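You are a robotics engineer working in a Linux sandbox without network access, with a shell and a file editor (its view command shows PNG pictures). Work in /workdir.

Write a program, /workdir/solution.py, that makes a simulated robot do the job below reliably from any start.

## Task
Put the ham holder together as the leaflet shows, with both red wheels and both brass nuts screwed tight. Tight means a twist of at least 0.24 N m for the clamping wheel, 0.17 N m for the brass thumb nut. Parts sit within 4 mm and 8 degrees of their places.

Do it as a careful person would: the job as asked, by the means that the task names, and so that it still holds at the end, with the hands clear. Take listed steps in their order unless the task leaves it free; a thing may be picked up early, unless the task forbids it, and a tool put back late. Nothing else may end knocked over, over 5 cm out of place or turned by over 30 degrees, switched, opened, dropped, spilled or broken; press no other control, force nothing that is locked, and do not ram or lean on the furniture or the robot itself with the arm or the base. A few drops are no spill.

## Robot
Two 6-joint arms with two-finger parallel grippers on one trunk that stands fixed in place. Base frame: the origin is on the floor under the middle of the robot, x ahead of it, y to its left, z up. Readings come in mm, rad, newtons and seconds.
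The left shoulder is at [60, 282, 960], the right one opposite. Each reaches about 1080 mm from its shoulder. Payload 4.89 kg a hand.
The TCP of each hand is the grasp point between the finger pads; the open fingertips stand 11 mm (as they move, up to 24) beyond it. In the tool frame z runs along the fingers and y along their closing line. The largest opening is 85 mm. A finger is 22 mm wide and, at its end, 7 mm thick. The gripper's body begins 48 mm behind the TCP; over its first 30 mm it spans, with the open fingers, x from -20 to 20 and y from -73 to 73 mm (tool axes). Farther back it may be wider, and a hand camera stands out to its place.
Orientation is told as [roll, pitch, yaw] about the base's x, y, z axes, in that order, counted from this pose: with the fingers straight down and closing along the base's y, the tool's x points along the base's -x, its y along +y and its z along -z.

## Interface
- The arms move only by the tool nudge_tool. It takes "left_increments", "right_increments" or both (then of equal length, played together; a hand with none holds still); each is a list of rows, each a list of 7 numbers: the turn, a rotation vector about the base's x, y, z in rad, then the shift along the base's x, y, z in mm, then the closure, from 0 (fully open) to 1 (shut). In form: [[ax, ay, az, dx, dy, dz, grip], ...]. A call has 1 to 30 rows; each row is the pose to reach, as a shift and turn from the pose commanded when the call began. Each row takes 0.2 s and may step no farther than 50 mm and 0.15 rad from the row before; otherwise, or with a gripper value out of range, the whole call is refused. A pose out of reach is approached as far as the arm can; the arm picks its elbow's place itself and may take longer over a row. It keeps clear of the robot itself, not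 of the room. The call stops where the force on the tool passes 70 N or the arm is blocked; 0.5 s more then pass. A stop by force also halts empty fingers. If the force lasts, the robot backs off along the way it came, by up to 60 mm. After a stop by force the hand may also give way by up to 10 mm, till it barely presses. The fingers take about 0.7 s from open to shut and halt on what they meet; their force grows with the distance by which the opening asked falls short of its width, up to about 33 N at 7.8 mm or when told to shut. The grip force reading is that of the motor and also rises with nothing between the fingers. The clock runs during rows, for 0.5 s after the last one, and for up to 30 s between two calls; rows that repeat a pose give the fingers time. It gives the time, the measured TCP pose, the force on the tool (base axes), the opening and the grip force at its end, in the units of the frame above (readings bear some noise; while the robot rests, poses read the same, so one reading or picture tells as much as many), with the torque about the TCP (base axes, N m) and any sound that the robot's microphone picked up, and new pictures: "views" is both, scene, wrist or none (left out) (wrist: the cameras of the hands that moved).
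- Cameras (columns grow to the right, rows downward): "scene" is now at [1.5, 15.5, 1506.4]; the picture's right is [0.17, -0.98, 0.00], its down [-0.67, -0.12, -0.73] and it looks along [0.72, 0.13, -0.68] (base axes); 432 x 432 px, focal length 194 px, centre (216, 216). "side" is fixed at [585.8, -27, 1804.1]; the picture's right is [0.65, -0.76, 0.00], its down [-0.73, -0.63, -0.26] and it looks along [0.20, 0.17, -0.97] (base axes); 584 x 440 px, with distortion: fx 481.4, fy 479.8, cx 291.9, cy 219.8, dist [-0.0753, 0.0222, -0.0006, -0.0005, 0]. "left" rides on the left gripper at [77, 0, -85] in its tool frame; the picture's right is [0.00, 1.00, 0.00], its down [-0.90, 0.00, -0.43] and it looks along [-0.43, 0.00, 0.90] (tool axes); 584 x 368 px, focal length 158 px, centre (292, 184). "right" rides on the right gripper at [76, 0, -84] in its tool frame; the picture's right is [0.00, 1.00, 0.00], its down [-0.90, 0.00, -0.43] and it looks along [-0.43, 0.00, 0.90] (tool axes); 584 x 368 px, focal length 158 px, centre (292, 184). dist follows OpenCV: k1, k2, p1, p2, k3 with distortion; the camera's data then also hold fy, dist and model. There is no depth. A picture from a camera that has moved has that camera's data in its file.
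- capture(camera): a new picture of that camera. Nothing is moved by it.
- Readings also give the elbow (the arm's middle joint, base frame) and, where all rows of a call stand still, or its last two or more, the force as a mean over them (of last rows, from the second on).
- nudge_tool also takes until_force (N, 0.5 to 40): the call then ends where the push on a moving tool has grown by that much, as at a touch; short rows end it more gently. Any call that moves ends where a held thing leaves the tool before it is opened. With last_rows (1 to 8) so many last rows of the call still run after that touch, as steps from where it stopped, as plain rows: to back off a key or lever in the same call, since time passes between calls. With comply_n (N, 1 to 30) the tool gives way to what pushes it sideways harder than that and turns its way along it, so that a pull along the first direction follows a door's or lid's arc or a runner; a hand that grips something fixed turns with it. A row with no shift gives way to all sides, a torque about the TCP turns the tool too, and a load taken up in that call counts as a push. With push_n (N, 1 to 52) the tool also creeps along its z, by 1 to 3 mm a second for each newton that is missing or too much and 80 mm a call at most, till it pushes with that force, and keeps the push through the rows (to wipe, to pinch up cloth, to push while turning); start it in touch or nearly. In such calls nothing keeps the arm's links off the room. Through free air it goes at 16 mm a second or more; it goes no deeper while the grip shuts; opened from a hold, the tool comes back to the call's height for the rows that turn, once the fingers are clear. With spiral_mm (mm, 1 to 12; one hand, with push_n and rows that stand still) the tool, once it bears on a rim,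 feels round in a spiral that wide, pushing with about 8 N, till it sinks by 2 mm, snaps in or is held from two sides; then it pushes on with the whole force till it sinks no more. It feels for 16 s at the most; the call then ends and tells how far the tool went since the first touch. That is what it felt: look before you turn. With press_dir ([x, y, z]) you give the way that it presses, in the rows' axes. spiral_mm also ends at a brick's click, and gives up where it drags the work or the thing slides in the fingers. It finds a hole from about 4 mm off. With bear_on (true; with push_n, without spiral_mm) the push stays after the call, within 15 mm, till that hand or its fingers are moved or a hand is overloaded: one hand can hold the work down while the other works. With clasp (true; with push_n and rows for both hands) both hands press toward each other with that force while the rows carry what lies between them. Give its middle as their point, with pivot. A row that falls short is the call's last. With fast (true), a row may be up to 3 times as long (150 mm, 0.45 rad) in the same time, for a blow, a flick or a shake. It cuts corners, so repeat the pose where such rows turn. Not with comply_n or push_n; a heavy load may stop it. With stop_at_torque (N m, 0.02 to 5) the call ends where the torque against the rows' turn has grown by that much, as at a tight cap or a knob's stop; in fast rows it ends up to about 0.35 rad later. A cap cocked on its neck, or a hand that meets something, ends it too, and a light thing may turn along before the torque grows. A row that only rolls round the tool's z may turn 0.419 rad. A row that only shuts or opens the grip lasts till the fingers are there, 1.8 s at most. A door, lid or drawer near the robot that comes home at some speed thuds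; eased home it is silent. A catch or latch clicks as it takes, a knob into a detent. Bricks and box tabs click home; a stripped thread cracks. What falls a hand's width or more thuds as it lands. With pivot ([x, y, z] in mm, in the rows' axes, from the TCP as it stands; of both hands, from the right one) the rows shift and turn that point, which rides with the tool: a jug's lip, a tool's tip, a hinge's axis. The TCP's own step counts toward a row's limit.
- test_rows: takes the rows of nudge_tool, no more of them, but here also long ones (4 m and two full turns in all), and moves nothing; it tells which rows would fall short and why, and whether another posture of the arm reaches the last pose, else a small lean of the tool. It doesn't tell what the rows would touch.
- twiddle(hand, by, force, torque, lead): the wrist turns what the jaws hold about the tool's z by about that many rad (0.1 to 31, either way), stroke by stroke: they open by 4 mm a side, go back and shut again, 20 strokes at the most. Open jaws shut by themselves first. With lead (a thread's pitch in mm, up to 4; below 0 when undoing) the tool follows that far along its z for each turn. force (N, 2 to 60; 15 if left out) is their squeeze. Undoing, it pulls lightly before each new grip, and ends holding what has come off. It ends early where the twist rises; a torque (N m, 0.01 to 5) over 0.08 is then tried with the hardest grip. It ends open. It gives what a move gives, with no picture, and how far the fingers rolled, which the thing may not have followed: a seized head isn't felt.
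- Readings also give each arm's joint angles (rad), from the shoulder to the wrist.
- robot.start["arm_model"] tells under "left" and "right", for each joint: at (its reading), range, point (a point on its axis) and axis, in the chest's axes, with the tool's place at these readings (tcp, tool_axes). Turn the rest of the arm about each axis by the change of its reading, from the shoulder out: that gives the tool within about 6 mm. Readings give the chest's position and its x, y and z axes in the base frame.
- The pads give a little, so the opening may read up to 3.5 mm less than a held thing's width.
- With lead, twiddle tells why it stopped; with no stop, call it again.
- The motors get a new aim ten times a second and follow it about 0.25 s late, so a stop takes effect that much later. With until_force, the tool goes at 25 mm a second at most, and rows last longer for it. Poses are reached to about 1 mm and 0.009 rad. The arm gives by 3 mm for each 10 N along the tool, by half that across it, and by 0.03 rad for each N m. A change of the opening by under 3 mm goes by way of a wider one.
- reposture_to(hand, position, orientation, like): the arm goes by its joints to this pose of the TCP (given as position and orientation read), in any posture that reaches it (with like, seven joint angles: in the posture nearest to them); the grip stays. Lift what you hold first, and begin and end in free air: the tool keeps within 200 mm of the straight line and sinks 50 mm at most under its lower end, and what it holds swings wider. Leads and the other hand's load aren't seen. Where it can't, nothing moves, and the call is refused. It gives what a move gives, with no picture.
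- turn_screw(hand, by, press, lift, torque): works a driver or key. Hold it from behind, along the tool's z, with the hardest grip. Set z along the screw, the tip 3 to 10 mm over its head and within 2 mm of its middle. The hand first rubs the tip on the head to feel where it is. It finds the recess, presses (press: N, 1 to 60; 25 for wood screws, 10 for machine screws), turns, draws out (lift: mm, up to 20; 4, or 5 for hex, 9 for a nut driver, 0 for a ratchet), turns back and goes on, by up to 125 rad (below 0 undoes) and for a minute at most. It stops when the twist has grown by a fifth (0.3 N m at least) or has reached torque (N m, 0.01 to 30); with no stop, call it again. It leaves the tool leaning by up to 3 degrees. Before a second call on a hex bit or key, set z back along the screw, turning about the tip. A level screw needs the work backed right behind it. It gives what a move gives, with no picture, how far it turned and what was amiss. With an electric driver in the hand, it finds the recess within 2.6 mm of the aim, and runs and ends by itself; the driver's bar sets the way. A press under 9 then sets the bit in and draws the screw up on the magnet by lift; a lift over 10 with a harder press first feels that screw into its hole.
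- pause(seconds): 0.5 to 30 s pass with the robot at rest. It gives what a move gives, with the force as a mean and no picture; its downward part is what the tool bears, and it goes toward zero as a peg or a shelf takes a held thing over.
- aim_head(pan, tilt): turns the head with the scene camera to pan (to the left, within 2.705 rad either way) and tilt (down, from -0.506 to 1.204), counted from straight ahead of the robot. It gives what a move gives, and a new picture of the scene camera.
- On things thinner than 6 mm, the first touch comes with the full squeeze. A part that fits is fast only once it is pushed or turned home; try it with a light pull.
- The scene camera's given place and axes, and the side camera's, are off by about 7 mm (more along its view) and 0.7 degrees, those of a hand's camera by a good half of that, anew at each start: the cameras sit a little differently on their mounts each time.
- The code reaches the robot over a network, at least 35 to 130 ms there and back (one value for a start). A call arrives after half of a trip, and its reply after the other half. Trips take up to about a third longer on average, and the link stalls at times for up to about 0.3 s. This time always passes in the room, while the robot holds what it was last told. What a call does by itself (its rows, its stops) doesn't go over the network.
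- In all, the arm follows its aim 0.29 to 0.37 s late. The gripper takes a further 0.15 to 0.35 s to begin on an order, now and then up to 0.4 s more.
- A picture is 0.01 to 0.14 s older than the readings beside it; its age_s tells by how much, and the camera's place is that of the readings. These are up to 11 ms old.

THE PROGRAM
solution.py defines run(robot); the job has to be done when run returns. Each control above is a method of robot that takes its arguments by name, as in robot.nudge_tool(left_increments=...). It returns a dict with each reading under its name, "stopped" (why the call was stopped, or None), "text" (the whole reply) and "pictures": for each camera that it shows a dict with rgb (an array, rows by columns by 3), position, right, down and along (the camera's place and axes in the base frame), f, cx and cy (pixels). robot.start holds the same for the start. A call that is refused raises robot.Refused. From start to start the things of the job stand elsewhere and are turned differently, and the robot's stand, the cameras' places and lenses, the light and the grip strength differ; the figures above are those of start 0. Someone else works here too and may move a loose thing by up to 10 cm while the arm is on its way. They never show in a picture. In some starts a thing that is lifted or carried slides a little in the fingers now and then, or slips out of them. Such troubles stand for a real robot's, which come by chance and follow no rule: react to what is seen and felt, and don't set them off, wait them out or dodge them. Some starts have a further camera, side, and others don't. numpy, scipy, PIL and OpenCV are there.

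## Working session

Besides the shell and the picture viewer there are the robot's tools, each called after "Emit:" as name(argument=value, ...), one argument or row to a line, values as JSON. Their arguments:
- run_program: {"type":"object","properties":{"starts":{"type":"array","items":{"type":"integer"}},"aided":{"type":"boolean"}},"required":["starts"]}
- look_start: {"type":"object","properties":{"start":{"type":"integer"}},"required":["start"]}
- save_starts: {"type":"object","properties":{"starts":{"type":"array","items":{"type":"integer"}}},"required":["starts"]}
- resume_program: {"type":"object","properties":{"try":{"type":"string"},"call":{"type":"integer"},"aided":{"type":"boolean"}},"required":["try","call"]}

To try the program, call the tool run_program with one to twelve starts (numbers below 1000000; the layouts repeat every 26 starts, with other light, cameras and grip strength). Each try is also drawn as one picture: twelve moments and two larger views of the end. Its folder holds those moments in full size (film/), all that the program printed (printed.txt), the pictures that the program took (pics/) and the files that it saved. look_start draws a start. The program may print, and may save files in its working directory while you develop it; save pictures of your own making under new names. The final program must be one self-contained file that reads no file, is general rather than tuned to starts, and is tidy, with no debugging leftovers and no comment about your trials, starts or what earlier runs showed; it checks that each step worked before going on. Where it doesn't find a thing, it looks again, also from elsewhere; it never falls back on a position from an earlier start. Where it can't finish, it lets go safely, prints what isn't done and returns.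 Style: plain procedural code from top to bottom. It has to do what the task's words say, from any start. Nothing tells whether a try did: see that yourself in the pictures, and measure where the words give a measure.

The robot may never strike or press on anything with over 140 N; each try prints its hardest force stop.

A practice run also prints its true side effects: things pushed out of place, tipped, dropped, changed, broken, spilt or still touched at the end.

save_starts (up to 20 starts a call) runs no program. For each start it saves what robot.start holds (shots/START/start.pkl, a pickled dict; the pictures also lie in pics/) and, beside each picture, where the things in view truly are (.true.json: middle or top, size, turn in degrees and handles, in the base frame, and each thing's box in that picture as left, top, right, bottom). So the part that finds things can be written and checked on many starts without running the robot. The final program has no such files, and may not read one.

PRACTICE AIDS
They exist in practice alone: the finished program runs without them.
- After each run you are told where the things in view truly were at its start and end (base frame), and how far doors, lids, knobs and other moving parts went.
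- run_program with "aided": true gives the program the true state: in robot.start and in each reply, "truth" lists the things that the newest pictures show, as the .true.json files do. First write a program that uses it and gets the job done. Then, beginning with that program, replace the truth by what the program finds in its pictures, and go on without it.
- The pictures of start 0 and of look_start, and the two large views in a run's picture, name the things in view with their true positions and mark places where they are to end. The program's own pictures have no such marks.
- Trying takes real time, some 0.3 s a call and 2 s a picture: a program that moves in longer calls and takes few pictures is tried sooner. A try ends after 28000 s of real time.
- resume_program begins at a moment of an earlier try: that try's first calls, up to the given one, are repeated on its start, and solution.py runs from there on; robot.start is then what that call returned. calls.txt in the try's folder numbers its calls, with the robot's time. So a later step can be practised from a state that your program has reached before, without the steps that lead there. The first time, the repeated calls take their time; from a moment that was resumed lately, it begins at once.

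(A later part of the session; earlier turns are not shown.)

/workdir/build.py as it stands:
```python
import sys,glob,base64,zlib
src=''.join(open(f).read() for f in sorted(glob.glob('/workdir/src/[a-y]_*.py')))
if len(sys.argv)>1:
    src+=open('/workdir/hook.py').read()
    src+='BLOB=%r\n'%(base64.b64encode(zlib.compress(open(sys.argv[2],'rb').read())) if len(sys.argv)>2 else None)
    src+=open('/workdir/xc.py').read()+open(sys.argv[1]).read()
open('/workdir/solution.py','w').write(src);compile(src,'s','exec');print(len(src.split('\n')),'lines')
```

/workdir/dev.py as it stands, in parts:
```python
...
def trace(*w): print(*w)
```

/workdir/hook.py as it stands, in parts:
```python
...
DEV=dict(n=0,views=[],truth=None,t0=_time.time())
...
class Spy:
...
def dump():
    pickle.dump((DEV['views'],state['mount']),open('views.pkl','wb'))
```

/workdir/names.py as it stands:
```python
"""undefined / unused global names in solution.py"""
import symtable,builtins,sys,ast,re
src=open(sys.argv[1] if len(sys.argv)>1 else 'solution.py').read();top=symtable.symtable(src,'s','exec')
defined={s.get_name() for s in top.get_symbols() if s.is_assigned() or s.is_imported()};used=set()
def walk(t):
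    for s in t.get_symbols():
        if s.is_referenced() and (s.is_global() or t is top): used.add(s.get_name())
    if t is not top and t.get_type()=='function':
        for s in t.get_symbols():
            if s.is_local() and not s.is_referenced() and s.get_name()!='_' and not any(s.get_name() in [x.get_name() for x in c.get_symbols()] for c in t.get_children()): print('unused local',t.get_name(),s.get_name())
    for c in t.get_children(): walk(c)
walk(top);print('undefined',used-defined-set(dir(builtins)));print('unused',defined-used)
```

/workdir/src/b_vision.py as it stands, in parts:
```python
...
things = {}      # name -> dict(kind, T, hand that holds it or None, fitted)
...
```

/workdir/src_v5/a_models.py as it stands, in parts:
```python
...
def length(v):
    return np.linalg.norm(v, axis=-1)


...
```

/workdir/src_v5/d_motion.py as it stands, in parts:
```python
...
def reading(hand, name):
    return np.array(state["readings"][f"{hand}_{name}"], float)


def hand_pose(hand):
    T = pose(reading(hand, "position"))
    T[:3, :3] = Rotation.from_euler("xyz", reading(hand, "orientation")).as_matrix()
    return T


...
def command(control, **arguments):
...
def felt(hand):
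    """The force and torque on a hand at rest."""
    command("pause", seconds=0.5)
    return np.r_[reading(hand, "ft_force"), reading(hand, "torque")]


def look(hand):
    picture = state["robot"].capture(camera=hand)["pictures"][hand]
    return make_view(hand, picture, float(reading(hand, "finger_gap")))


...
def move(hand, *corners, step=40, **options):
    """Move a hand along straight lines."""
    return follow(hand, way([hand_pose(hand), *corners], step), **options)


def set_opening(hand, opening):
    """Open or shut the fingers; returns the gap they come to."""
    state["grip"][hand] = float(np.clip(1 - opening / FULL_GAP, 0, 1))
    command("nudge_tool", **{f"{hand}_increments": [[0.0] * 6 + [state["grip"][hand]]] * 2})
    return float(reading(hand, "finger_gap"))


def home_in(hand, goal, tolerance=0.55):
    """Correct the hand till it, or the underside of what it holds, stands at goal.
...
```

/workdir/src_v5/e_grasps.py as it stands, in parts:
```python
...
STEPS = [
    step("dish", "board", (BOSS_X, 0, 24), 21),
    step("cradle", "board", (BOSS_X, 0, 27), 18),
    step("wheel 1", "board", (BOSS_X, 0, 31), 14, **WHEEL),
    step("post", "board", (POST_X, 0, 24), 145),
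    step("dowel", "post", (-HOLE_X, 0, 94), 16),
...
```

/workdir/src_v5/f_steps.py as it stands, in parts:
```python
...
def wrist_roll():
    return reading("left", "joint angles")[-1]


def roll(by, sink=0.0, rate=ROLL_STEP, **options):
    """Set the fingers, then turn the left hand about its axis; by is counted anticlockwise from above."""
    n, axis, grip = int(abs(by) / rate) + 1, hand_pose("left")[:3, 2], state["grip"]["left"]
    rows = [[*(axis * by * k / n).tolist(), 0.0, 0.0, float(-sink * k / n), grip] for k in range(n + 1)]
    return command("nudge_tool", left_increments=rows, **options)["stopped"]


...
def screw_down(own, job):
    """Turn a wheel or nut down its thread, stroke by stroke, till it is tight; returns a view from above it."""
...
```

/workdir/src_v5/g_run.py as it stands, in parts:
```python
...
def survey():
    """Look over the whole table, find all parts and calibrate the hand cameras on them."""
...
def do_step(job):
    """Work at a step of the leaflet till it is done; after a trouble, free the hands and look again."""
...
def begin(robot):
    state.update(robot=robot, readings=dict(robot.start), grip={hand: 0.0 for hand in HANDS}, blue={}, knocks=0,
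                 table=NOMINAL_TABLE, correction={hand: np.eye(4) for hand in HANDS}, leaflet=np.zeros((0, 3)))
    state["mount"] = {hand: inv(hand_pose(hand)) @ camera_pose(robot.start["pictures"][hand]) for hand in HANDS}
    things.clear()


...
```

Emit:
run_program(
  starts=[12,13,14,15,16,17,18,19,20,21,22,23],
  aided=true,
)

```text
start 12: the program ran to its end; ended at 891 s after 488 calls; force stops 0; side effects: none; picture: runs/039_start12/film.png
truly, at the start (base frame, mm): ham holder board middle [901.0, 196.0, 824.0], turned -92.0 degrees; fat dish middle [901.0, 535.0, 748.0], turned -79.0 degrees; ham cradle middle [714.0, 508.0, 763.0], turned -68.0 degrees; wooden post middle [1038.0, -64.0, 795.0], turned -61.0 degrees; dowel middle [665.0, 257.0, 760.0], turned -107.0 degrees; cross arm middle [750.0, -183.0, 772.0], turned -100.0 degrees; hoof saddle middle [725.0, -67.0, 753.0], turned -79.0 degrees; clamp bar middle [779.0, 97.0, 750.0], turned -3.0 degrees; clamping wheel middle [730.0, 297.0, 750.0], turned -117.0 degrees; brass thumb nut middle [710.0, 171.0, 748.0], turned -117.0 degrees; clamping wheel middle [781.0, 375.0, 750.0], turned -85.0 degrees; brass thumb nut middle [773.0, 245.0, 748.0], turned -98.0 degrees; dowel holder middle [665.0, 257.0, 750.0], turned -107.0 degrees
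truly, at the end (base frame, mm): ham holder board middle [838.0, 603.0, 824.0], turned -75.0 degrees; fat dish middle [806.0, 714.0, 772.0], turned -32.0 degrees; ham cradle middle [806.0, 714.0, 790.0], turned -74.0 degrees; wooden post middle [875.0, 468.0, 819.0], turned -74.0 degrees; dowel middle [868.0, 492.0, 874.0], turned -104.0 degrees; cross arm middle [872.0, 478.0, 906.0], turned -74.0 degrees; hoof saddle middle [709.0, -119.0, 753.0], turned 26.0 degrees; clamp bar middle [779.0, 97.0, 750.0], turned -3.0 degrees; clamping wheel middle [807.0, 714.0, 781.0], turned 108.0 degrees; brass thumb nut middle [710.0, 171.0, 748.0], turned -117.0 degrees; clamping wheel middle [882.0, 444.0, 904.0], turned -164.0 degrees; brass thumb nut middle [773.0, 245.0, 748.0], turned -98.0 degrees
dish: induced drop
wheel 1: induced drop
arm: induced drop
saddle: induced drop
saddle: the left hand did not get through
saddle: the left hand did not get through
saddle: the left hand did not get through
saddle: the left hand did not get through
saddle: the left hand did not get through
saddle: the left hand did not get through
saddle: the left hand did not get through
Giving up: the saddle could not be fitted.
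clearing the hands: the left hand did not get through
clearing the hands: the left hand did not get through
clearing the hands: the left hand did not get through
Not done: saddle, bar, nut 1, nut 2.
FAILED Trouble('the left hand did not get through')

start 13: the program ran to its end; ended at 1822 s after 1129 calls; force stops 0; side effects: none; picture: runs/039_start13/film.png
truly, at the start (base frame, mm): ham holder board middle [890.0, 246.0, 824.0], turned -95.0 degrees; fat dish middle [940.0, 584.0, 748.0], turned -104.0 degrees; ham cradle middle [704.0, 515.0, 763.0], turned -89.0 degrees; wooden post middle [997.0, -145.0, 795.0], turned -69.0 degrees; dowel middle [688.0, 313.0, 760.0], turned -57.0 degrees; cross arm middle [805.0, -157.0, 772.0], turned -60.0 degrees; hoof saddle middle [758.0, -10.0, 753.0], turned -88.0 degrees; clamp bar middle [744.0, 98.0, 750.0], turned -12.0 degrees; clamping wheel middle [755.0, 448.0, 750.0], turned -95.0 degrees; brass thumb nut middle [664.0, 152.0, 748.0], turned -96.0 degrees; clamping wheel middle [729.0, 389.0, 750.0], turned -92.0 degrees; brass thumb nut middle [751.0, 254.0, 748.0], turned -70.0 degrees; dowel holder middle [688.0, 313.0, 750.0], turned -57.0 degrees
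truly, at the end (base frame, mm): ham holder board middle [859.0, 428.0, 824.0], turned -88.0 degrees; fat dish middle [855.0, 543.0, 772.0], turned -101.0 degrees; ham cradle middle [855.0, 543.0, 790.0], turned -89.0 degrees; wooden post middle [863.0, 288.0, 819.0], turned -89.0 degrees; dowel middle [863.0, 312.0, 874.0], turned 111.0 degrees; cross arm middle [863.0, 298.0, 906.0], turned -88.0 degrees; hoof saddle middle [860.0, 338.0, 907.0], turned -88.0 degrees; clamp bar middle [861.0, 337.0, 930.0], turned -88.0 degrees; clamping wheel middle [864.0, 263.0, 904.0], turned -83.0 degrees; brass thumb nut middle [801.0, 335.0, 933.0], turned -124.0 degrees; clamping wheel middle [855.0, 543.0, 781.0], turned -143.0 degrees; brass thumb nut middle [921.0, 339.0, 933.0], turned -89.0 degrees; dowel holder middle [688.0, 313.0, 750.0], turned -57.0 degrees; leaflet middle [1140.0, 217.0, 873.0], turned -100.0 degrees
wheel 1: induced drop
post: induced drop
dowel: induced drop
arm: induced drop
wheel 2: induced drop
bar: induced drop
nut 1: induced drop
The ham holder is put together.

start 14: the program ran to its end; ended at 949 s after 481 calls; force stops 0; side effects: none; picture: runs/039_start14/film.png
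truly, at the start (base frame, mm): ham holder board middle [934.0, 231.0, 824.0], turned -83.0 degrees; fat dish middle [950.0, 574.0, 748.0], turned -102.0 degrees; ham cradle middle [745.0, 518.0, 763.0], turned -60.0 degrees; wooden post middle [933.0, -62.0, 795.0], turned -102.0 degrees; dowel middle [664.0, 323.0, 760.0], turned -110.0 degrees; cross arm middle [794.0, -144.0, 772.0], turned -103.0 degrees; hoof saddle middle [768.0, -41.0, 753.0], turned -91.0 degrees; clamp bar middle [713.0, 103.0, 750.0], turned 21.0 degrees; clamping wheel middle [786.0, 309.0, 750.0], turned -69.0 degrees; brass thumb nut middle [652.0, 248.0, 748.0], turned -65.0 degrees; clamping wheel middle [758.0, 383.0, 750.0], turned -104.0 degrees; brass thumb nut middle [796.0, 191.0, 748.0], turned -108.0 degrees; dowel holder middle [664.0, 323.0, 750.0], turned -110.0 degrees
truly, at the end (base frame, mm): ham holder board middle [835.0, 595.0, 824.0], turned -72.0 degrees; fat dish middle [799.0, 705.0, 772.0], turned -81.0 degrees; ham cradle middle [799.0, 705.0, 790.0], turned -72.0 degrees; wooden post middle [877.0, 462.0, 819.0], turned -72.0 degrees; dowel middle [178.0, -149.0, 52.0], turned -48.0 degrees; cross arm middle [794.0, -144.0, 772.0], turned -103.0 degrees; hoof saddle middle [768.0, -41.0, 753.0], turned -91.0 degrees; clamp bar middle [713.0, 103.0, 750.0], turned 21.0 degrees; clamping wheel middle [786.0, 309.0, 750.0], turned -69.0 degrees; brass thumb nut middle [652.0, 248.0, 748.0], turned -65.0 degrees; clamping wheel middle [800.0, 705.0, 781.0], turned -140.0 degrees; brass thumb nut middle [796.0, 191.0, 748.0], turned -108.0 degrees; dowel holder middle [664.0, 323.0, 750.0], turned -110.0 degrees
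dish: induced drop
cradle: induced drop
wheel 1: induced drop
dowel: induced drop
dowel: it is not where it was
dowel: the dowel is nowhere to be seen
dowel: neither hand can get at it
dowel: neither hand can get at it
dowel: the dowel is nowhere to be seen
dowel: neither hand can get at it
dowel: neither hand can get at it
Giving up: the dowel could not be fitted.
Not done: dowel, arm, wheel 2, saddle, bar, nut 1, nut 2.

start 15: the program ran to its end; ended at 1730 s after 1087 calls; force stops 0; side effects: none; picture: runs/039_start15/film.png
truly, at the start (base frame, mm): ham holder board middle [891.0, 195.0, 824.0], turned -92.0 degrees; fat dish middle [943.0, 550.0, 748.0], turned -120.0 degrees; ham cradle middle [729.0, 502.0, 763.0], turned -84.0 degrees; wooden post middle [926.0, -71.0, 795.0], turned -96.0 degrees; dowel middle [690.0, 275.0, 760.0], turned -70.0 degrees; cross arm middle [766.0, -164.0, 772.0], turned -125.0 degrees; hoof saddle middle [708.0, -23.0, 753.0], turned -100.0 degrees; clamp bar middle [671.0, 117.0, 750.0], turned 11.0 degrees; clamping wheel middle [654.0, 405.0, 750.0], turned -69.0 degrees; brass thumb nut middle [753.0, 146.0, 748.0], turned -97.0 degrees; clamping wheel middle [739.0, 395.0, 750.0], turned -112.0 degrees; brass thumb nut middle [760.0, 257.0, 748.0], turned -53.0 degrees; dowel holder middle [690.0, 275.0, 750.0], turned -70.0 degrees
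truly, at the end (base frame, mm): ham holder board middle [861.0, 468.0, 824.0], turned -87.0 degrees; fat dish middle [853.0, 583.0, 772.0], turned -117.0 degrees; ham cradle middle [853.0, 583.0, 790.0], turned -86.0 degrees; wooden post middle [869.0, 328.0, 819.0], turned -86.0 degrees; dowel middle [867.0, 353.0, 874.0], turned -44.0 degrees; cross arm middle [868.0, 339.0, 906.0], turned -87.0 degrees; hoof saddle middle [865.0, 379.0, 907.0], turned -87.0 degrees; clamp bar middle [865.0, 379.0, 930.0], turned -87.0 degrees; clamping wheel middle [854.0, 583.0, 781.0], turned -52.0 degrees; brass thumb nut middle [926.0, 382.0, 933.0], turned -115.0 degrees; clamping wheel middle [870.0, 304.0, 904.0], turned -53.0 degrees; brass thumb nut middle [806.0, 375.0, 933.0], turned -55.0 degrees; dowel holder middle [690.0, 275.0, 750.0], turned -70.0 degrees; leaflet middle [1162.0, 303.0, 873.0], turned -89.0 degrees
cradle: induced drop
dowel: induced drop
dowel: it is not where it was
arm: induced drop
saddle: induced drop
bar: it is not where it was
bar: induced drop
nut 1: induced drop
The ham holder is put together.

start 16: the program ran to its end; ended at 1317 s after 790 calls; force stops 0; side effects: none; picture: runs/039_start16/film.png
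truly, at the start (base frame, mm): ham holder board middle [907.0, 204.0, 824.0], turned -89.0 degrees; fat dish middle [1008.0, 546.0, 748.0], turned -119.0 degrees; ham cradle middle [736.0, 516.0, 763.0], turned -97.0 degrees; wooden post middle [917.0, -125.0, 795.0], turned -84.0 degrees; dowel middle [699.0, 325.0, 760.0], turned -85.0 degrees; cross arm middle [748.0, -167.0, 772.0], turned -74.0 degrees; hoof saddle middle [712.0, -32.0, 753.0], turned -90.0 degrees; clamp bar middle [713.0, 74.0, 750.0], turned 0.0 degrees; clamping wheel middle [700.0, 442.0, 750.0], turned -85.0 degrees; brass thumb nut middle [682.0, 196.0, 748.0], turned -95.0 degrees; clamping wheel middle [765.0, 439.0, 750.0], turned -87.0 degrees; brass thumb nut middle [767.0, 324.0, 748.0], turned -61.0 degrees; dowel holder middle [699.0, 325.0, 750.0], turned -85.0 degrees
truly, at the end (base frame, mm): ham holder board middle [836.0, 600.0, 824.0], turned -73.0 degrees; fat dish middle [802.0, 711.0, 772.0], turned -100.0 degrees; ham cradle middle [802.0, 711.0, 790.0], turned -73.0 degrees; wooden post middle [876.0, 467.0, 819.0], turned -73.0 degrees; dowel middle [869.0, 491.0, 874.0], turned 62.0 degrees; cross arm middle [874.0, 477.0, 906.0], turned -73.0 degrees; hoof saddle middle [863.0, 515.0, 907.0], turned -73.0 degrees; clamp bar middle [862.0, 514.0, 930.0], turned 107.0 degrees; clamping wheel middle [803.0, 711.0, 781.0], turned -127.0 degrees; brass thumb nut middle [920.0, 532.0, 933.0], turned -113.0 degrees; clamping wheel middle [884.0, 443.0, 904.0], turned -112.0 degrees; brass thumb nut middle [805.0, 497.0, 933.0], turned -60.0 degrees; dowel holder middle [699.0, 325.0, 750.0], turned -85.0 degrees
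dowel: induced drop
saddle: induced drop
The ham holder is put together.

start 17: the program ran to its end; ended at 427 s after 249 calls; force stops 0; side effects: none; picture: runs/039_start17/film.png
truly, at the start (base frame, mm): ham holder board middle [930.0, 221.0, 824.0], turned -83.0 degrees; fat dish middle [944.0, 530.0, 748.0], turned -110.0 degrees; ham cradle middle [730.0, 506.0, 763.0], turned -77.0 degrees; wooden post middle [973.0, -118.0, 795.0], turned -121.0 degrees; dowel middle [713.0, 306.0, 760.0], turned -90.0 degrees; cross arm middle [749.0, -159.0, 772.0], turned -97.0 degrees; hoof saddle middle [707.0, -45.0, 753.0], turned -85.0 degrees; clamp bar middle [702.0, 117.0, 750.0], turned 7.0 degrees; clamping wheel middle [652.0, 389.0, 750.0], turned -87.0 degrees; brass thumb nut middle [672.0, 252.0, 748.0], turned -98.0 degrees; clamping wheel middle [710.0, 416.0, 750.0], turned -71.0 degrees; brass thumb nut middle [778.0, 309.0, 748.0], turned -53.0 degrees; dowel holder middle [713.0, 306.0, 750.0], turned -90.0 degrees
truly, at the end (base frame, mm): ham holder board middle [930.0, 221.0, 824.0], turned -83.0 degrees; fat dish middle [925.0, 331.0, 778.0], turned -102.0 degrees; ham cradle middle [730.0, 506.0, 763.0], turned -77.0 degrees; wooden post middle [973.0, -118.0, 795.0], turned -121.0 degrees; dowel middle [713.0, 306.0, 760.0], turned -90.0 degrees; cross arm middle [749.0, -159.0, 772.0], turned -97.0 degrees; hoof saddle middle [707.0, -45.0, 753.0], turned -85.0 degrees; clamp bar middle [702.0, 117.0, 750.0], turned 7.0 degrees; clamping wheel middle [652.0, 389.0, 750.0], turned -87.0 degrees; brass thumb nut middle [672.0, 252.0, 748.0], turned -98.0 degrees; clamping wheel middle [710.0, 416.0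, 750.0], turned -71.0 degrees; brass thumb nut middle [778.0, 309.0, 748.0], turned -53.0 degrees; dowel holder middle [713.0, 306.0, 750.0], turned -90.0 degrees
dish: induced drop
dish: the fingers did not get it
dish: the fingers did not get it
dish: the fingers did not get it
dish: the fingers did not get it
dish: the fingers did not get it
dish: the fingers did not get it
dish: the fingers did not get it
Giving up: the dish could not be fitted.
Not done: dish, cradle, wheel 1, post, dowel, arm, wheel 2, saddle, bar, nut 1, nut 2.

start 18: the program ran to its end; ended at 1696 s after 1014 calls; force stops 0; side effects: none; picture: runs/039_start18/film.png
truly, at the start (base frame, mm): ham holder board middle [913.0, 241.0, 824.0], turned -78.0 degrees; fat dish middle [962.0, 578.0, 748.0], turned -121.0 degrees; ham cradle middle [740.0, 527.0, 763.0], turned -95.0 degrees; wooden post middle [934.0, -136.0, 795.0], turned -91.0 degrees; dowel middle [690.0, 314.0, 760.0], turned -62.0 degrees; cross arm middle [758.0, -183.0, 772.0], turned -81.0 degrees; hoof saddle middle [706.0, -18.0, 753.0], turned -86.0 degrees; clamp bar middle [672.0, 126.0, 750.0], turned -21.0 degrees; clamping wheel middle [683.0, 386.0, 750.0], turned -73.0 degrees; brass thumb nut middle [674.0, 250.0, 748.0], turned -92.0 degrees; clamping wheel middle [755.0, 269.0, 750.0], turned -88.0 degrees; brass thumb nut middle [767.0, 168.0, 748.0], turned -64.0 degrees; dowel holder middle [690.0, 314.0, 750.0], turned -62.0 degrees
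truly, at the end (base frame, mm): ham holder board middle [842.0, 463.0, 824.0], turned -75.0 degrees; fat dish middle [813.0, 573.0, 772.0], turned -105.0 degrees; ham cradle middle [812.0, 573.0, 790.0], turned -75.0 degrees; wooden post middle [878.0, 328.0, 819.0], turned -75.0 degrees; dowel middle [871.0, 351.0, 874.0], turned -68.0 degrees; cross arm middle [875.0, 337.0, 906.0], turned -75.0 degrees; hoof saddle middle [865.0, 375.0, 907.0], turned -75.0 degrees; clamp bar middle [864.0, 376.0, 930.0], turned -75.0 degrees; clamping wheel middle [885.0, 303.0, 904.0], turned -53.0 degrees; brass thumb nut middle [923.0, 391.0, 933.0], turned -114.0 degrees; clamping wheel middle [812.0, 574.0, 781.0], turned 130.0 degrees; brass thumb nut middle [807.0, 360.0, 933.0], turned -52.0 degrees; dowel holder middle [690.0, 314.0, 750.0], turned -62.0 degrees
cradle: induced drop
wheel 1: induced drop
arm: induced drop
saddle: induced drop
bar: induced drop
The ham holder is put together.

start 19: the program ran to its end; ended at 1649 s after 1020 calls; force stops 0; side effects: none; picture: runs/039_start19/film.png
truly, at the start (base frame, mm): ham holder board middle [892.0, 220.0, 824.0], turned -99.0 degrees; fat dish middle [943.0, 579.0, 748.0], turned -117.0 degrees; ham cradle middle [735.0, 518.0, 763.0], turned -92.0 degrees; wooden post middle [1006.0, -107.0, 795.0], turned -97.0 degrees; dowel middle [679.0, 308.0, 760.0], turned -77.0 degrees; cross arm middle [799.0, -189.0, 772.0], turned -98.0 degrees; hoof saddle middle [810.0, -53.0, 753.0], turned -81.0 degrees; clamp bar middle [708.0, 78.0, 750.0], turned -20.0 degrees; clamping wheel middle [692.0, 393.0, 750.0], turned -52.0 degrees; brass thumb nut middle [676.0, 249.0, 748.0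], turned -97.0 degrees; clamping wheel middle [750.0, 390.0, 750.0], turned -90.0 degrees; brass thumb nut middle [734.0, 212.0, 748.0], turned -78.0 degrees; dowel holder middle [679.0, 308.0, 750.0], turned -77.0 degrees
truly, at the end (base frame, mm): ham holder board middle [855.0, 375.0, 824.0], turned -89.0 degrees; fat dish middle [853.0, 489.0, 772.0], turned -135.0 degrees; ham cradle middle [853.0, 490.0, 790.0], turned -88.0 degrees; wooden post middle [859.0, 235.0, 819.0], turned -89.0 degrees; dowel middle [858.0, 260.0, 874.0], turned -92.0 degrees; cross arm middle [858.0, 245.0, 906.0], turned -89.0 degrees; hoof saddle middle [857.0, 285.0, 907.0], turned -89.0 degrees; clamp bar middle [856.0, 284.0, 930.0], turned -89.0 degrees; clamping wheel middle [853.0, 490.0, 781.0], turned -60.0 degrees; brass thumb nut middle [797.0, 283.0, 933.0], turned -115.0 degrees; clamping wheel middle [859.0, 210.0, 904.0], turned -84.0 degrees; brass thumb nut middle [917.0, 285.0, 933.0], turned -85.0 degrees; dowel holder middle [679.0, 308.0, 750.0], turned -77.0 degrees; leaflet middle [1185.0, 198.0, 873.0], turned -97.0 degrees
dish: induced drop
cradle: induced drop
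saddle: induced drop
nut 1: induced drop
The ham holder is put together.

start 20: the program ran to its end; ended at 465 s after 193 calls; force stops 0; side effects: none; picture: runs/039_start20/film.png
truly, at the start (base frame, mm): ham holder board middle [912.0, 253.0, 824.0], turned -94.0 degrees; fat dish middle [922.0, 580.0, 748.0], turned -72.0 degrees; ham cradle middle [738.0, 508.0, 763.0], turned -87.0 degrees; wooden post middle [938.0, -147.0, 795.0], turned -125.0 degrees; dowel middle [688.0, 291.0, 760.0], turned -65.0 degrees; cross arm middle [726.0, -170.0, 772.0], turned -91.0 degrees; hoof saddle middle [742.0, -8.0, 753.0], turned -92.0 degrees; clamp bar middle [687.0, 126.0, 750.0], turned 1.0 degrees; clamping wheel middle [686.0, 377.0, 750.0], turned -112.0 degrees; brass thumb nut middle [751.0, 128.0, 748.0], turned -126.0 degrees; clamping wheel middle [759.0, 331.0, 750.0], turned -67.0 degrees; brass thumb nut middle [773.0, 212.0, 748.0], turned -82.0 degrees; dowel holder middle [688.0, 291.0, 750.0], turned -65.0 degrees
truly, at the end (base frame, mm): ham holder board middle [838.0, 586.0, 824.0], turned -79.0 degrees; fat dish middle [815.0, 699.0, 772.0], turned -63.0 degrees; ham cradle middle [815.0, 699.0, 790.0], turned -78.0 degrees; wooden post middle [938.0, -147.0, 795.0], turned -125.0 degrees; dowel middle [688.0, 291.0, 760.0], turned -65.0 degrees; cross arm middle [726.0, -170.0, 772.0], turned -91.0 degrees; hoof saddle middle [742.0, -8.0, 753.0], turned -92.0 degrees; clamp bar middle [687.0, 126.0, 750.0], turned 1.0 degrees; clamping wheel middle [686.0, 377.0, 750.0], turned -112.0 degrees; brass thumb nut middle [751.0, 128.0, 748.0], turned -126.0 degrees; clamping wheel middle [774.0, 436.0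, 757.0], turned 79.0 degrees; brass thumb nut middle [773.0, 212.0, 748.0], turned -82.0 degrees; dowel holder middle [688.0, 291.0, 750.0], turned -65.0 degrees
wheel 1: induced drop
wheel 1: neither hand can get at it
wheel 1: neither hand can get at it
wheel 1: neither hand can get at it
wheel 1: neither hand can get at it
wheel 1: neither hand can get at it
wheel 1: neither hand can get at it
wheel 1: neither hand can get at it
Giving up: the wheel 1 could not be fitted.
Not done: wheel 1, post, dowel, arm, wheel 2, saddle, bar, nut 1, nut 2.

start 21: the program ran to its end; ended at 2082 s after 1182 calls; force stops 0; side effects: none; picture: runs/039_start21/film.png
truly, at the start (base frame, mm): ham holder board middle [912.0, 240.0, 824.0], turned -95.0 degrees; fat dish middle [970.0, 536.0, 748.0], turned -97.0 degrees; ham cradle middle [751.0, 519.0, 763.0], turned -93.0 degrees; wooden post middle [871.0, -33.0, 795.0], turned -116.0 degrees; dowel middle [742.0, 291.0, 760.0], turned -55.0 degrees; cross arm middle [883.0, -180.0, 772.0], turned -67.0 degrees; hoof saddle middle [725.0, -11.0, 753.0], turned -87.0 degrees; clamp bar middle [733.0, 103.0, 750.0], turned -20.0 degrees; clamping wheel middle [689.0, 388.0, 750.0], turned -62.0 degrees; brass thumb nut middle [650.0, 213.0, 748.0], turned -82.0 degrees; clamping wheel middle [755.0, 365.0, 750.0], turned -104.0 degrees; brass thumb nut middle [788.0, 230.0, 748.0], turned -113.0 degrees; dowel holder middle [742.0, 291.0, 750.0], turned -55.0 degrees
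truly, at the end (base frame, mm): ham holder board middle [851.0, 517.0, 824.0], turned -79.0 degrees; fat dish middle [828.0, 631.0, 772.0], turned -82.0 degrees; ham cradle middle [828.0, 631.0, 790.0], turned -78.0 degrees; wooden post middle [878.0, 380.0, 819.0], turned -79.0 degrees; dowel middle [873.0, 405.0, 874.0], turned -49.0 degrees; cross arm middle [876.0, 390.0, 906.0], turned -79.0 degrees; hoof saddle middle [868.0, 429.0, 907.0], turned -79.0 degrees; clamp bar middle [868.0, 429.0, 930.0], turned 101.0 degrees; clamping wheel middle [883.0, 356.0, 904.0], turned -82.0 degrees; brass thumb nut middle [928.0, 440.0, 933.0], turned 135.0 degrees; clamping wheel middle [828.0, 630.0, 781.0], turned 38.0 degrees; brass thumb nut middle [810.0, 417.0, 933.0], turned -115.0 degrees; dowel holder middle [742.0, 291.0, 750.0], turned -55.0 degrees
dish: induced drop
cradle: induced drop
wheel 1: induced drop
arm: induced drop
bar: induced drop
bar: it has slipped out of the fingers
nut 2: induced drop
nut 2: it has slipped out of the fingers
nut 2: it has slipped out of the fingers
nut 2: it has slipped out of the fingers
The ham holder is put together.

start 22: the program ran to its end; ended at 1275 s after 555 calls; force stops 0; side effects: none; picture: runs/039_start22/film.png
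truly, at the start (base frame, mm): ham holder board middle [916.0, 226.0, 824.0], turned -84.0 degrees; fat dish middle [948.0, 548.0, 748.0], turned -76.0 degrees; ham cradle middle [712.0, 465.0, 763.0], turned -93.0 degrees; wooden post middle [1013.0, -135.0, 795.0], turned -122.0 degrees; dowel middle [687.0, 286.0, 760.0], turned -76.0 degrees; cross arm middle [802.0, -170.0, 772.0], turned -72.0 degrees; hoof saddle middle [807.0, -36.0, 753.0], turned -90.0 degrees; clamp bar middle [740.0, 88.0, 750.0], turned -10.0 degrees; clamping wheel middle [667.0, 354.0, 750.0], turned -67.0 degrees; brass thumb nut middle [672.0, 176.0, 748.0], turned -94.0 degrees; clamping wheel middle [776.0, 375.0, 750.0], turned -115.0 degrees; brass thumb nut middle [783.0, 311.0, 748.0], turned -82.0 degrees; dowel holder middle [687.0, 286.0, 750.0], turned -76.0 degrees
truly, at the end (base frame, mm): ham holder board middle [842.0, 560.0, 824.0], turned -74.0 degrees; fat dish middle [810.0, 671.0, 772.0], turned -50.0 degrees; ham cradle middle [810.0, 671.0, 790.0], turned -74.0 degrees; wooden post middle [709.0, 174.0, 771.0], turned -101.0 degrees; dowel middle [687.0, 286.0, 760.0], turned -76.0 degrees; cross arm middle [802.0, -170.0, 772.0], turned -72.0 degrees; hoof saddle middle [807.0, -36.0, 753.0], turned -90.0 degrees; clamp bar middle [734.0, 77.0, 750.0], turned -5.0 degrees; clamping wheel middle [810.0, 670.0, 781.0], turned -132.0 degrees; brass thumb nut middle [665.0, 178.0, 749.0], turned -97.0 degrees; clamping wheel middle [776.0, 375.0, 750.0], turned -115.0 degrees; brass thumb nut middle [783.0, 311.0, 748.0], turned -82.0 degrees; dowel holder middle [687.0, 286.0, 750.0], turned -76.0 degrees
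dish: induced drop
post: induced drop
post: the post is nowhere to be seen
post: the post is nowhere to be seen
post: the post is nowhere to be seen
post: the post is nowhere to be seen
post: the post is nowhere to be seen
post: the post is nowhere to be seen
post: the post is nowhere to be seen
Giving up: the post could not be fitted.
Not done: post, dowel, arm, wheel 2, saddle, bar, nut 1, nut 2.

start 23: the program ran to its end; ended at 1853 s after 974 calls; force stops 0; side effects: ham nut0 on the floor; picture: runs/039_start23/film.png
truly, at the start (base frame, mm): ham holder board middle [892.0, 242.0, 824.0], turned -96.0 degrees; fat dish middle [908.0, 589.0, 748.0], turned -92.0 degrees; ham cradle middle [722.0, 497.0, 763.0], turned -85.0 degrees; wooden post middle [1042.0, -124.0, 795.0], turned -75.0 degrees; dowel middle [754.0, 265.0, 760.0], turned -91.0 degrees; cross arm middle [868.0, -210.0, 772.0], turned -89.0 degrees; hoof saddle middle [785.0, -51.0, 753.0], turned -98.0 degrees; clamp bar middle [710.0, 114.0, 750.0], turned 8.0 degrees; clamping wheel middle [656.0, 313.0, 750.0], turned -62.0 degrees; brass thumb nut middle [762.0, 137.0, 748.0], turned -82.0 degrees; clamping wheel middle [750.0, 394.0, 750.0], turned -75.0 degrees; brass thumb nut middle [694.0, 225.0, 748.0], turned -76.0 degrees; dowel holder middle [754.0, 265.0, 750.0], turned -91.0 degrees
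truly, at the end (base frame, mm): ham holder board middle [853.0, 436.0, 824.0], turned -86.0 degrees; fat dish middle [844.0, 550.0, 772.0], turned -92.0 degrees; ham cradle middle [844.0, 550.0, 790.0], turned -85.0 degrees; wooden post middle [863.0, 296.0, 819.0], turned -86.0 degrees; dowel middle [861.0, 320.0, 874.0], turned -85.0 degrees; cross arm middle [863.0, 306.0, 906.0], turned -86.0 degrees; hoof saddle middle [860.0, 346.0, 907.0], turned -86.0 degrees; clamp bar middle [860.0, 345.0, 930.0], turned 94.0 degrees; clamping wheel middle [844.0, 550.0, 781.0], turned -53.0 degrees; brass thumb nut middle [792.0, 202.0, 8.0], turned -95.0 degrees; clamping wheel middle [865.0, 271.0, 904.0], turned -83.0 degrees; brass thumb nut middle [694.0, 225.0, 748.0], turned -76.0 degrees; dowel holder middle [754.0, 265.0, 750.0], turned -91.0 degrees; leaflet middle [1182.0, 277.0, 873.0], turned -90.0 degrees
dish: induced drop
dish: it cannot be made out in the fingers
arm: induced drop
wheel 2: it is not where it was
wheel 2: induced drop
bar: induced drop
nut 1: induced drop
nut 1: the nut is nowhere to be seen
nut 1: the nut is nowhere to be seen
nut 1: the nut is nowhere to be seen
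nut 1: the nut is nowhere to be seen
nut 1: the nut is nowhere to be seen
nut 1: the nut is nowhere to be seen
nut 1: the nut is nowhere to be seen
Giving up: the nut 1 could not be fitted.
Not done: nut 1, nut 2.
```

```bash
cd /workdir; grep -h UNDO runs/039_start{13,15,16,18,19,21,23}/trace.txt | cut -d']' -f2- | cut -c1-150; for s in 12 13 14 15 16 17 18 19 20 21 22 23; do echo -n "$s: "; grep -A12 INDUCED runs/039_start$s/trace.txt | grep -E "FOUND|INDUCED" | awk '/INDUCED/{k=$5;f=1;next} f&&$5==k{printf "%s %s %s; ",k,($6=="True"?"LOST":""),$7;f=0}'; echo; done
```

```text
 UNDO nut 2 0.23 [-0.02  0.    0.   -0.02  0.03  0.05  0.01 -0.03 -0.09 -0.07 -0.1  -0.12 -0.1  -0.14 -0.09]
 UNDO nut 1 0.23 [ 0.06 -0.01 -0.03 -0.07  0.02 -0.07 -0.12 -0.14 -0.11 -0.08 -0.1  -0.11 -0.09 -0.1  -0.08]
 UNDO wheel 2 0.35 [-0.16 -0.09 -0.11 -0.1  -0.12 -0.03 -0.07 -0.18 -0.17 -0.04 -0.06 -0.07 -0.07 -0.04 -0.02]
 UNDO wheel 1 0.47 [-0.03 -0.02 -0.03 -0.04 -0.04 -0.01 -0.03 -0.03 -0.03 -0.04 -0.02 -0.   -0.01 -0.01 -0.03]
 UNDO nut 2 0.25 [ 0.02  0.04 -0.08 -0.09 -0.14 -0.12 -0.16 -0.15 -0.11 -0.06 -0.08 -0.03 -0.11 -0.08 -0.08]
 UNDO nut 1 0.24 [-0.04 -0.1  -0.11 -0.08 -0.15 -0.17 -0.15 -0.11 -0.06 -0.09 -0.1  -0.09 -0.06 -0.04 -0.05]
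 UNDO wheel 2 0.45 [ 0.07 -0.21 -0.21 -0.23 -0.15 -0.14 -0.22 -0.09 -0.1  -0.08 -0.   -0.03 -0.09 -0.08 -0.06]
 UNDO wheel 1 0.44 [-0.02 -0.03 -0.   -0.03 -0.04 -0.04 -0.05 -0.01 -0.04 -0.02 -0.04 -0.03 -0.02 -0.01 -0.01]
 UNDO nut 2 0.27 [ 0.05 -0.01  0.02  0.06  0.   -0.07 -0.08 -0.1  -0.08 -0.08 -0.11 -0.11 -0.06 -0.08 -0.04]
 UNDO nut 1 0.25 [-0.1  -0.09 -0.12 -0.08 -0.05 -0.06 -0.04 -0.06 -0.04 -0.05 -0.05 -0.03 -0.02 -0.04 -0.02]
 UNDO wheel 2 0.38 [ 0.04 -0.16 -0.08  0.08 -0.01  0.08  0.02  0.19  0.03 -0.01 -0.09  0.04  0.04  0.05 -0.05]
 UNDO wheel 1 0.52 [-0.01 -0.02 -0.03 -0.01 -0.05 -0.04 -0.03 -0.01 -0.03 -0.07  0.   -0.03 -0.   -0.04 -0.02]
 UNDO nut 2 0.26 [-0.08 -0.14 -0.15 -0.08 -0.11 -0.06 -0.08 -0.07 -0.08 -0.06 -0.04 -0.02 -0.03 -0.04 -0.03]
 UNDO nut 1 0.24 [ 0.06 -0.01 -0.04 -0.08 -0.09 -0.1  -0.04 -0.04 -0.07 -0.08 -0.07 -0.06 -0.06 -0.04 -0.05]
 UNDO wheel 2 0.37 [-0.27 -0.24 -0.06 -0.25 -0.24 -0.12 -0.12 -0.16 -0.08 -0.02 -0.08 -0.05  0.02  0.01 -0.06]
 UNDO wheel 1 0.47 [ 0.08 -0.03 -0.26  0.01  0.01  0.    0.02 -0.01  0.    0.03  0.03 -0.01  0.01  0.01 -0.03]
 UNDO nut 2 0.27 [ 0.1   0.08 -0.04 -0.03 -0.08 -0.12 -0.12 -0.12 -0.15 -0.07 -0.11 -0.11 -0.07 -0.07 -0.06]
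 UNDO nut 1 0.23 [ 0.03 -0.06 -0.03 -0.03 -0.09 -0.07  0.02 -0.04 -0.05 -0.07 -0.11 -0.08 -0.19 -0.11 -0.12]
 UNDO wheel 2 0.57 [ 0.24 -0.12 -0.01 -0.33 -0.22 -0.07 -0.2  -0.19 -0.26 -0.18 -0.08 -0.07 -0.13 -0.1  -0.05]
 UNDO wheel 1 0.39 [-0.02 -0.04 -0.04 -0.04 -0.01 -0.01 -0.02 -0.06 -0.02 -0.04 -0.04 -0.04 -0.03 -0.04  0.01]
 UNDO nut 2 0.25 [-0.08 -0.17 -0.14 -0.1  -0.14 -0.11 -0.11 -0.04 -0.07 -0.06 -0.01 -0.07 -0.04 -0.04 -0.03]
 UNDO nut 1 0.27 [-0.03 -0.15 -0.09 -0.11 -0.08 -0.07 -0.04 -0.06 -0.06 -0.05 -0.03 -0.04 -0.04 -0.04 -0.04]
 UNDO wheel 2 0.38 [ 0.11 -0.09 -0.06  0.06  0.06  0.09 -0.15 -0.01  0.03 -0.06 -0.14 -0.04 -0.14 -0.04 -0.16]
 UNDO wheel 1 0.52 [ 0.01 -0.03 -0.02 -0.03 -0.04 -0.02 -0.01 -0.05 -0.04 -0.03 -0.03 -0.04 -0.04 -0.04 -0.02]
 UNDO wheel 2 0.35 [ 0.01  0.01  0.04 -0.01 -0.15 -0.08 -0.27 -0.09 -0.15 -0.15 -0.15 -0.16 -0.14 -0.13 -0.07]
 UNDO wheel 1 0.45 [-0.04 -0.05 -0.02  0.   -0.03 -0.04 -0.01 -0.01 -0.02 -0.02 -0.02 -0.03 -0.02  0.01 -0.04]
12: dish  15; wheel  0; arm  0; saddle  90; 
13: wheel  2; post  0; dowel  90; arm  0; wheel  0; bar  0; nut  0; 
14: dish  0; cradle  0; wheel  0; dowel  90; 
15: cradle  0; dowel  4; arm  0; saddle  0; bar  0; nut  0; 
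16: dowel  90; saddle  0; 
17: dish  5; 
18: cradle  9; wheel  180; arm  0; saddle  0; bar  0; 
19: dish  20; cradle  19; saddle  180; nut  0; 
20: wheel  62; 
21: dish  0; cradle  21; wheel  90; arm  0; bar  90; nut  180; 
22: dish  0; 
23: dish  0; arm  0; wheel  0; bar  0; nut LOST 0; 
```

```bash
cd /workdir && grep -m9 -E "twist" runs/039_start13/trace.txt | cut -c1-90; grep -m6 -E "twist" runs/039_start15/trace.txt | cut -c1-90; python3 -c "
import json,glob
t=json.load(open(glob.glob('shots/0/pics/*.true.json')[0]));print(t.keys());print([x for x in t['things'] if 'wheel' in x['name']][0])"
cat > x14.py <<'EOF'
real_home=twist_home;REL={}
def twist_home(job):
    r=real_home(job)
    if r: REL['H']=hand_pose('left');REL['roll']=wrist_roll();yaws('held')
    return r
def yaws(tag):
    look('left');T=things['wheel 1']['T']
    ts=DEV['truth'];w=min((t for t in ts if 'wheel' in t['name']),key=lambda t:length(np.array(t['centre'][:2])-T[:2,3]));b=[t for t in ts if 'board' in t['name']][0]
    trace('YAW',tag,w['yaw'],b['yaw'],round(w['yaw']-b['yaw'],2),w['centre'])
def run(robot):
    try:
        begin(Spy(robot));survey()
        for job in STEPS[:3]: do_step(job)
        own=things['wheel 1'];g=own['grasp']
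        for k,wait in enumerate((0,10,0,10)):
            yaws('released')
            for _ in range(wait): command('pause',seconds=30)
            yaws('waited')
            roll(REL['roll']-wrist_roll());move('left',REL['H'],step=8,until_force=5);home_in('left',REL['H'],.7);set_opening('left',0)
            tw=[felt('left')[5]];yaws('regripped');st=[]
            for _ in range(9):
                s=roll(0.012,rate=0.004,stop_at_torque=0.1);tw.append(reading('left','torque')[2]);st.append(int(bool(s)))
            trace('UNDO',wait,own['twist'],np.array(tw),st,wrist_roll()-REL['roll']);yaws('undone')
            roll(0.5);own['to_turn']=0.7;own['hand']=None
            screw_down(own,job)
    except Exception as e:
        import traceback;traceback.print_exc(file=TRACE);print('FAILED',repr(e))
    finally: dump();TRACE.flush()
EOF
python3 build.py x14.py; python3 names.py | grep undefined
```

```text
[158 t=308 r=685]   twist [0.04] 0.41 1.06 34.4
[159 t=310 r=688]   twist [0.04] 0.41 1.02 34.4
[160 t=311 r=691]   twist [0.05] 0.41 1.0 34.4
[163 t=314 r=702]   twist [0.45 0.36 0.37] 0.41 0.97 34.4
[166 t=317 r=713]   twist [0.42 0.39 0.28] 0.4 0.95 34.4
[167 t=318 r=715]   twist [0.35] 0.4 0.92 34.4
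[168 t=320 r=722]   twist [0.24] 0.39 0.88 34.4
[169 t=322 r=725]   twist [0.32] 0.39 0.85 34.0
[170 t=323 r=728]   twist [0.26] 0.38 0.82 34.0
[159 t=286 r=590]   twist [0.04] 0.41 1.5 34.3
[160 t=287 r=593]   twist [0.02] 0.41 1.47 34.3
[161 t=288 r=596]   twist [0.02] 0.41 1.44 34.3
[162 t=289 r=599]   twist [0.32] 0.41 1.42 34.3
[163 t=290 r=602]   twist [0.31] 0.4 1.38 34.3
[164 t=291 r=605]   twist [0.27] 0.4 1.36 34.0
dict_keys(['time_s', 'things'])
{'name': 'clamping wheel', 'centre': [685.0, 340.0, 750.0], 'size': [34.0, 34.0, 20.0], 'yaw': -66.0, 'tilt': 0, 'foot_top_z': [740.0, 760.0], 'box': [190, 197, 206, 214]}
1985 lines
undefined set()
```

Emit:
run_program(
  starts=[13,15,23],
  aided=true,
)

```text
start 13: the program ran to its end; ended at 1062 s after 321 calls; force stops 0; side effects: none; picture: runs/040_start13/film.png
truly, at the start (base frame, mm): ham holder board middle [890.0, 246.0, 824.0], turned -95.0 degrees; fat dish middle [940.0, 584.0, 748.0], turned -104.0 degrees; ham cradle middle [704.0, 515.0, 763.0], turned -89.0 degrees; wooden post middle [997.0, -145.0, 795.0], turned -69.0 degrees; dowel middle [688.0, 313.0, 760.0], turned -57.0 degrees; cross arm middle [805.0, -157.0, 772.0], turned -60.0 degrees; hoof saddle middle [758.0, -10.0, 753.0], turned -88.0 degrees; clamp bar middle [744.0, 98.0, 750.0], turned -12.0 degrees; clamping wheel middle [755.0, 448.0, 750.0], turned -95.0 degrees; brass thumb nut middle [664.0, 152.0, 748.0], turned -96.0 degrees; clamping wheel middle [729.0, 389.0, 750.0], turned -92.0 degrees; brass thumb nut middle [751.0, 254.0, 748.0], turned -70.0 degrees; dowel holder middle [688.0, 313.0, 750.0], turned -57.0 degrees
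truly, at the end (base frame, mm): ham holder board middle [866.0, 447.0, 824.0], turned -89.0 degrees; fat dish middle [865.0, 561.0, 772.0], turned -102.0 degrees; ham cradle middle [865.0, 562.0, 790.0], turned -89.0 degrees; wooden post middle [997.0, -145.0, 795.0], turned -69.0 degrees; dowel middle [688.0, 313.0, 760.0], turned -57.0 degrees; cross arm middle [805.0, -157.0, 772.0], turned -60.0 degrees; hoof saddle middle [758.0, -10.0, 753.0], turned -88.0 degrees; clamp bar middle [744.0, 98.0, 750.0], turned -12.0 degrees; clamping wheel middle [755.0, 448.0, 750.0], turned -95.0 degrees; brass thumb nut middle [664.0, 152.0, 748.0], turned -96.0 degrees; clamping wheel middle [865.0, 562.0, 781.0], turned -177.0 degrees; brass thumb nut middle [751.0, 254.0, 748.0], turned -70.0 degrees; dowel holder middle [688.0, 313.0, 750.0], turned -57.0 degrees; leaflet middle [1140.0, 217.0, 873.0], turned -100.0 degrees

start 15: the program ran to its end; ended at 1096 s after 341 calls; force stops 0; side effects: none; picture: runs/040_start15/film.png
truly, at the start (base frame, mm): ham holder board middle [891.0, 195.0, 824.0], turned -92.0 degrees; fat dish middle [943.0, 550.0, 748.0], turned -120.0 degrees; ham cradle middle [729.0, 502.0, 763.0], turned -84.0 degrees; wooden post middle [926.0, -71.0, 795.0], turned -96.0 degrees; dowel middle [690.0, 275.0, 760.0], turned -70.0 degrees; cross arm middle [766.0, -164.0, 772.0], turned -125.0 degrees; hoof saddle middle [708.0, -23.0, 753.0], turned -100.0 degrees; clamp bar middle [671.0, 117.0, 750.0], turned 11.0 degrees; clamping wheel middle [654.0, 405.0, 750.0], turned -69.0 degrees; brass thumb nut middle [753.0, 146.0, 748.0], turned -97.0 degrees; clamping wheel middle [739.0, 395.0, 750.0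], turned -112.0 degrees; brass thumb nut middle [760.0, 257.0, 748.0], turned -53.0 degrees; dowel holder middle [690.0, 275.0, 750.0], turned -70.0 degrees
truly, at the end (base frame, mm): ham holder board middle [858.0, 497.0, 824.0], turned -87.0 degrees; fat dish middle [852.0, 612.0, 772.0], turned -112.0 degrees; ham cradle middle [852.0, 612.0, 790.0], turned -87.0 degrees; wooden post middle [926.0, -71.0, 795.0], turned -96.0 degrees; dowel middle [690.0, 275.0, 760.0], turned -70.0 degrees; cross arm middle [766.0, -164.0, 772.0], turned -125.0 degrees; hoof saddle middle [708.0, -23.0, 753.0], turned -100.0 degrees; clamp bar middle [671.0, 117.0, 750.0], turned 11.0 degrees; clamping wheel middle [852.0, 612.0, 781.0], turned -78.0 degrees; brass thumb nut middle [753.0, 146.0, 748.0], turned -97.0 degrees; clamping wheel middle [739.0, 395.0, 750.0], turned -112.0 degrees; brass thumb nut middle [760.0, 257.0, 748.0], turned -53.0 degrees; dowel holder middle [690.0, 275.0, 750.0], turned -70.0 degrees; leaflet middle [1162.0, 303.0, 873.0], turned -89.0 degrees
dish: it has shifted too far in the fingers

start 23: the program ran to its end; ended at 1085 s after 317 calls; force stops 0; side effects: none; picture: runs/040_start23/film.png
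truly, at the start (base frame, mm): ham holder board middle [892.0, 242.0, 824.0], turned -96.0 degrees; fat dish middle [908.0, 589.0, 748.0], turned -92.0 degrees; ham cradle middle [722.0, 497.0, 763.0], turned -85.0 degrees; wooden post middle [1042.0, -124.0, 795.0], turned -75.0 degrees; dowel middle [754.0, 265.0, 760.0], turned -91.0 degrees; cross arm middle [868.0, -210.0, 772.0], turned -89.0 degrees; hoof saddle middle [785.0, -51.0, 753.0], turned -98.0 degrees; clamp bar middle [710.0, 114.0, 750.0], turned 8.0 degrees; clamping wheel middle [656.0, 313.0, 750.0], turned -62.0 degrees; brass thumb nut middle [762.0, 137.0, 748.0], turned -82.0 degrees; clamping wheel middle [750.0, 394.0, 750.0], turned -75.0 degrees; brass thumb nut middle [694.0, 225.0, 748.0], turned -76.0 degrees; dowel holder middle [754.0, 265.0, 750.0], turned -91.0 degrees
truly, at the end (base frame, mm): ham holder board middle [860.0, 440.0, 824.0], turned -87.0 degrees; fat dish middle [855.0, 555.0, 772.0], turned -88.0 degrees; ham cradle middle [855.0, 555.0, 790.0], turned -87.0 degrees; wooden post middle [1042.0, -124.0, 795.0], turned -75.0 degrees; dowel middle [754.0, 265.0, 760.0], turned -91.0 degrees; cross arm middle [868.0, -210.0, 772.0], turned -89.0 degrees; hoof saddle middle [785.0, -51.0, 753.0], turned -98.0 degrees; clamp bar middle [710.0, 114.0, 750.0], turned 8.0 degrees; clamping wheel middle [854.0, 555.0, 781.0], turned -84.0 degrees; brass thumb nut middle [762.0, 137.0, 748.0], turned -82.0 degrees; clamping wheel middle [750.0, 394.0, 750.0], turned -75.0 degrees; brass thumb nut middle [694.0, 225.0, 748.0], turned -76.0 degrees; dowel holder middle [754.0, 265.0, 750.0], turned -91.0 degrees; leaflet middle [1182.0, 277.0, 873.0], turned -90.0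 degrees
```

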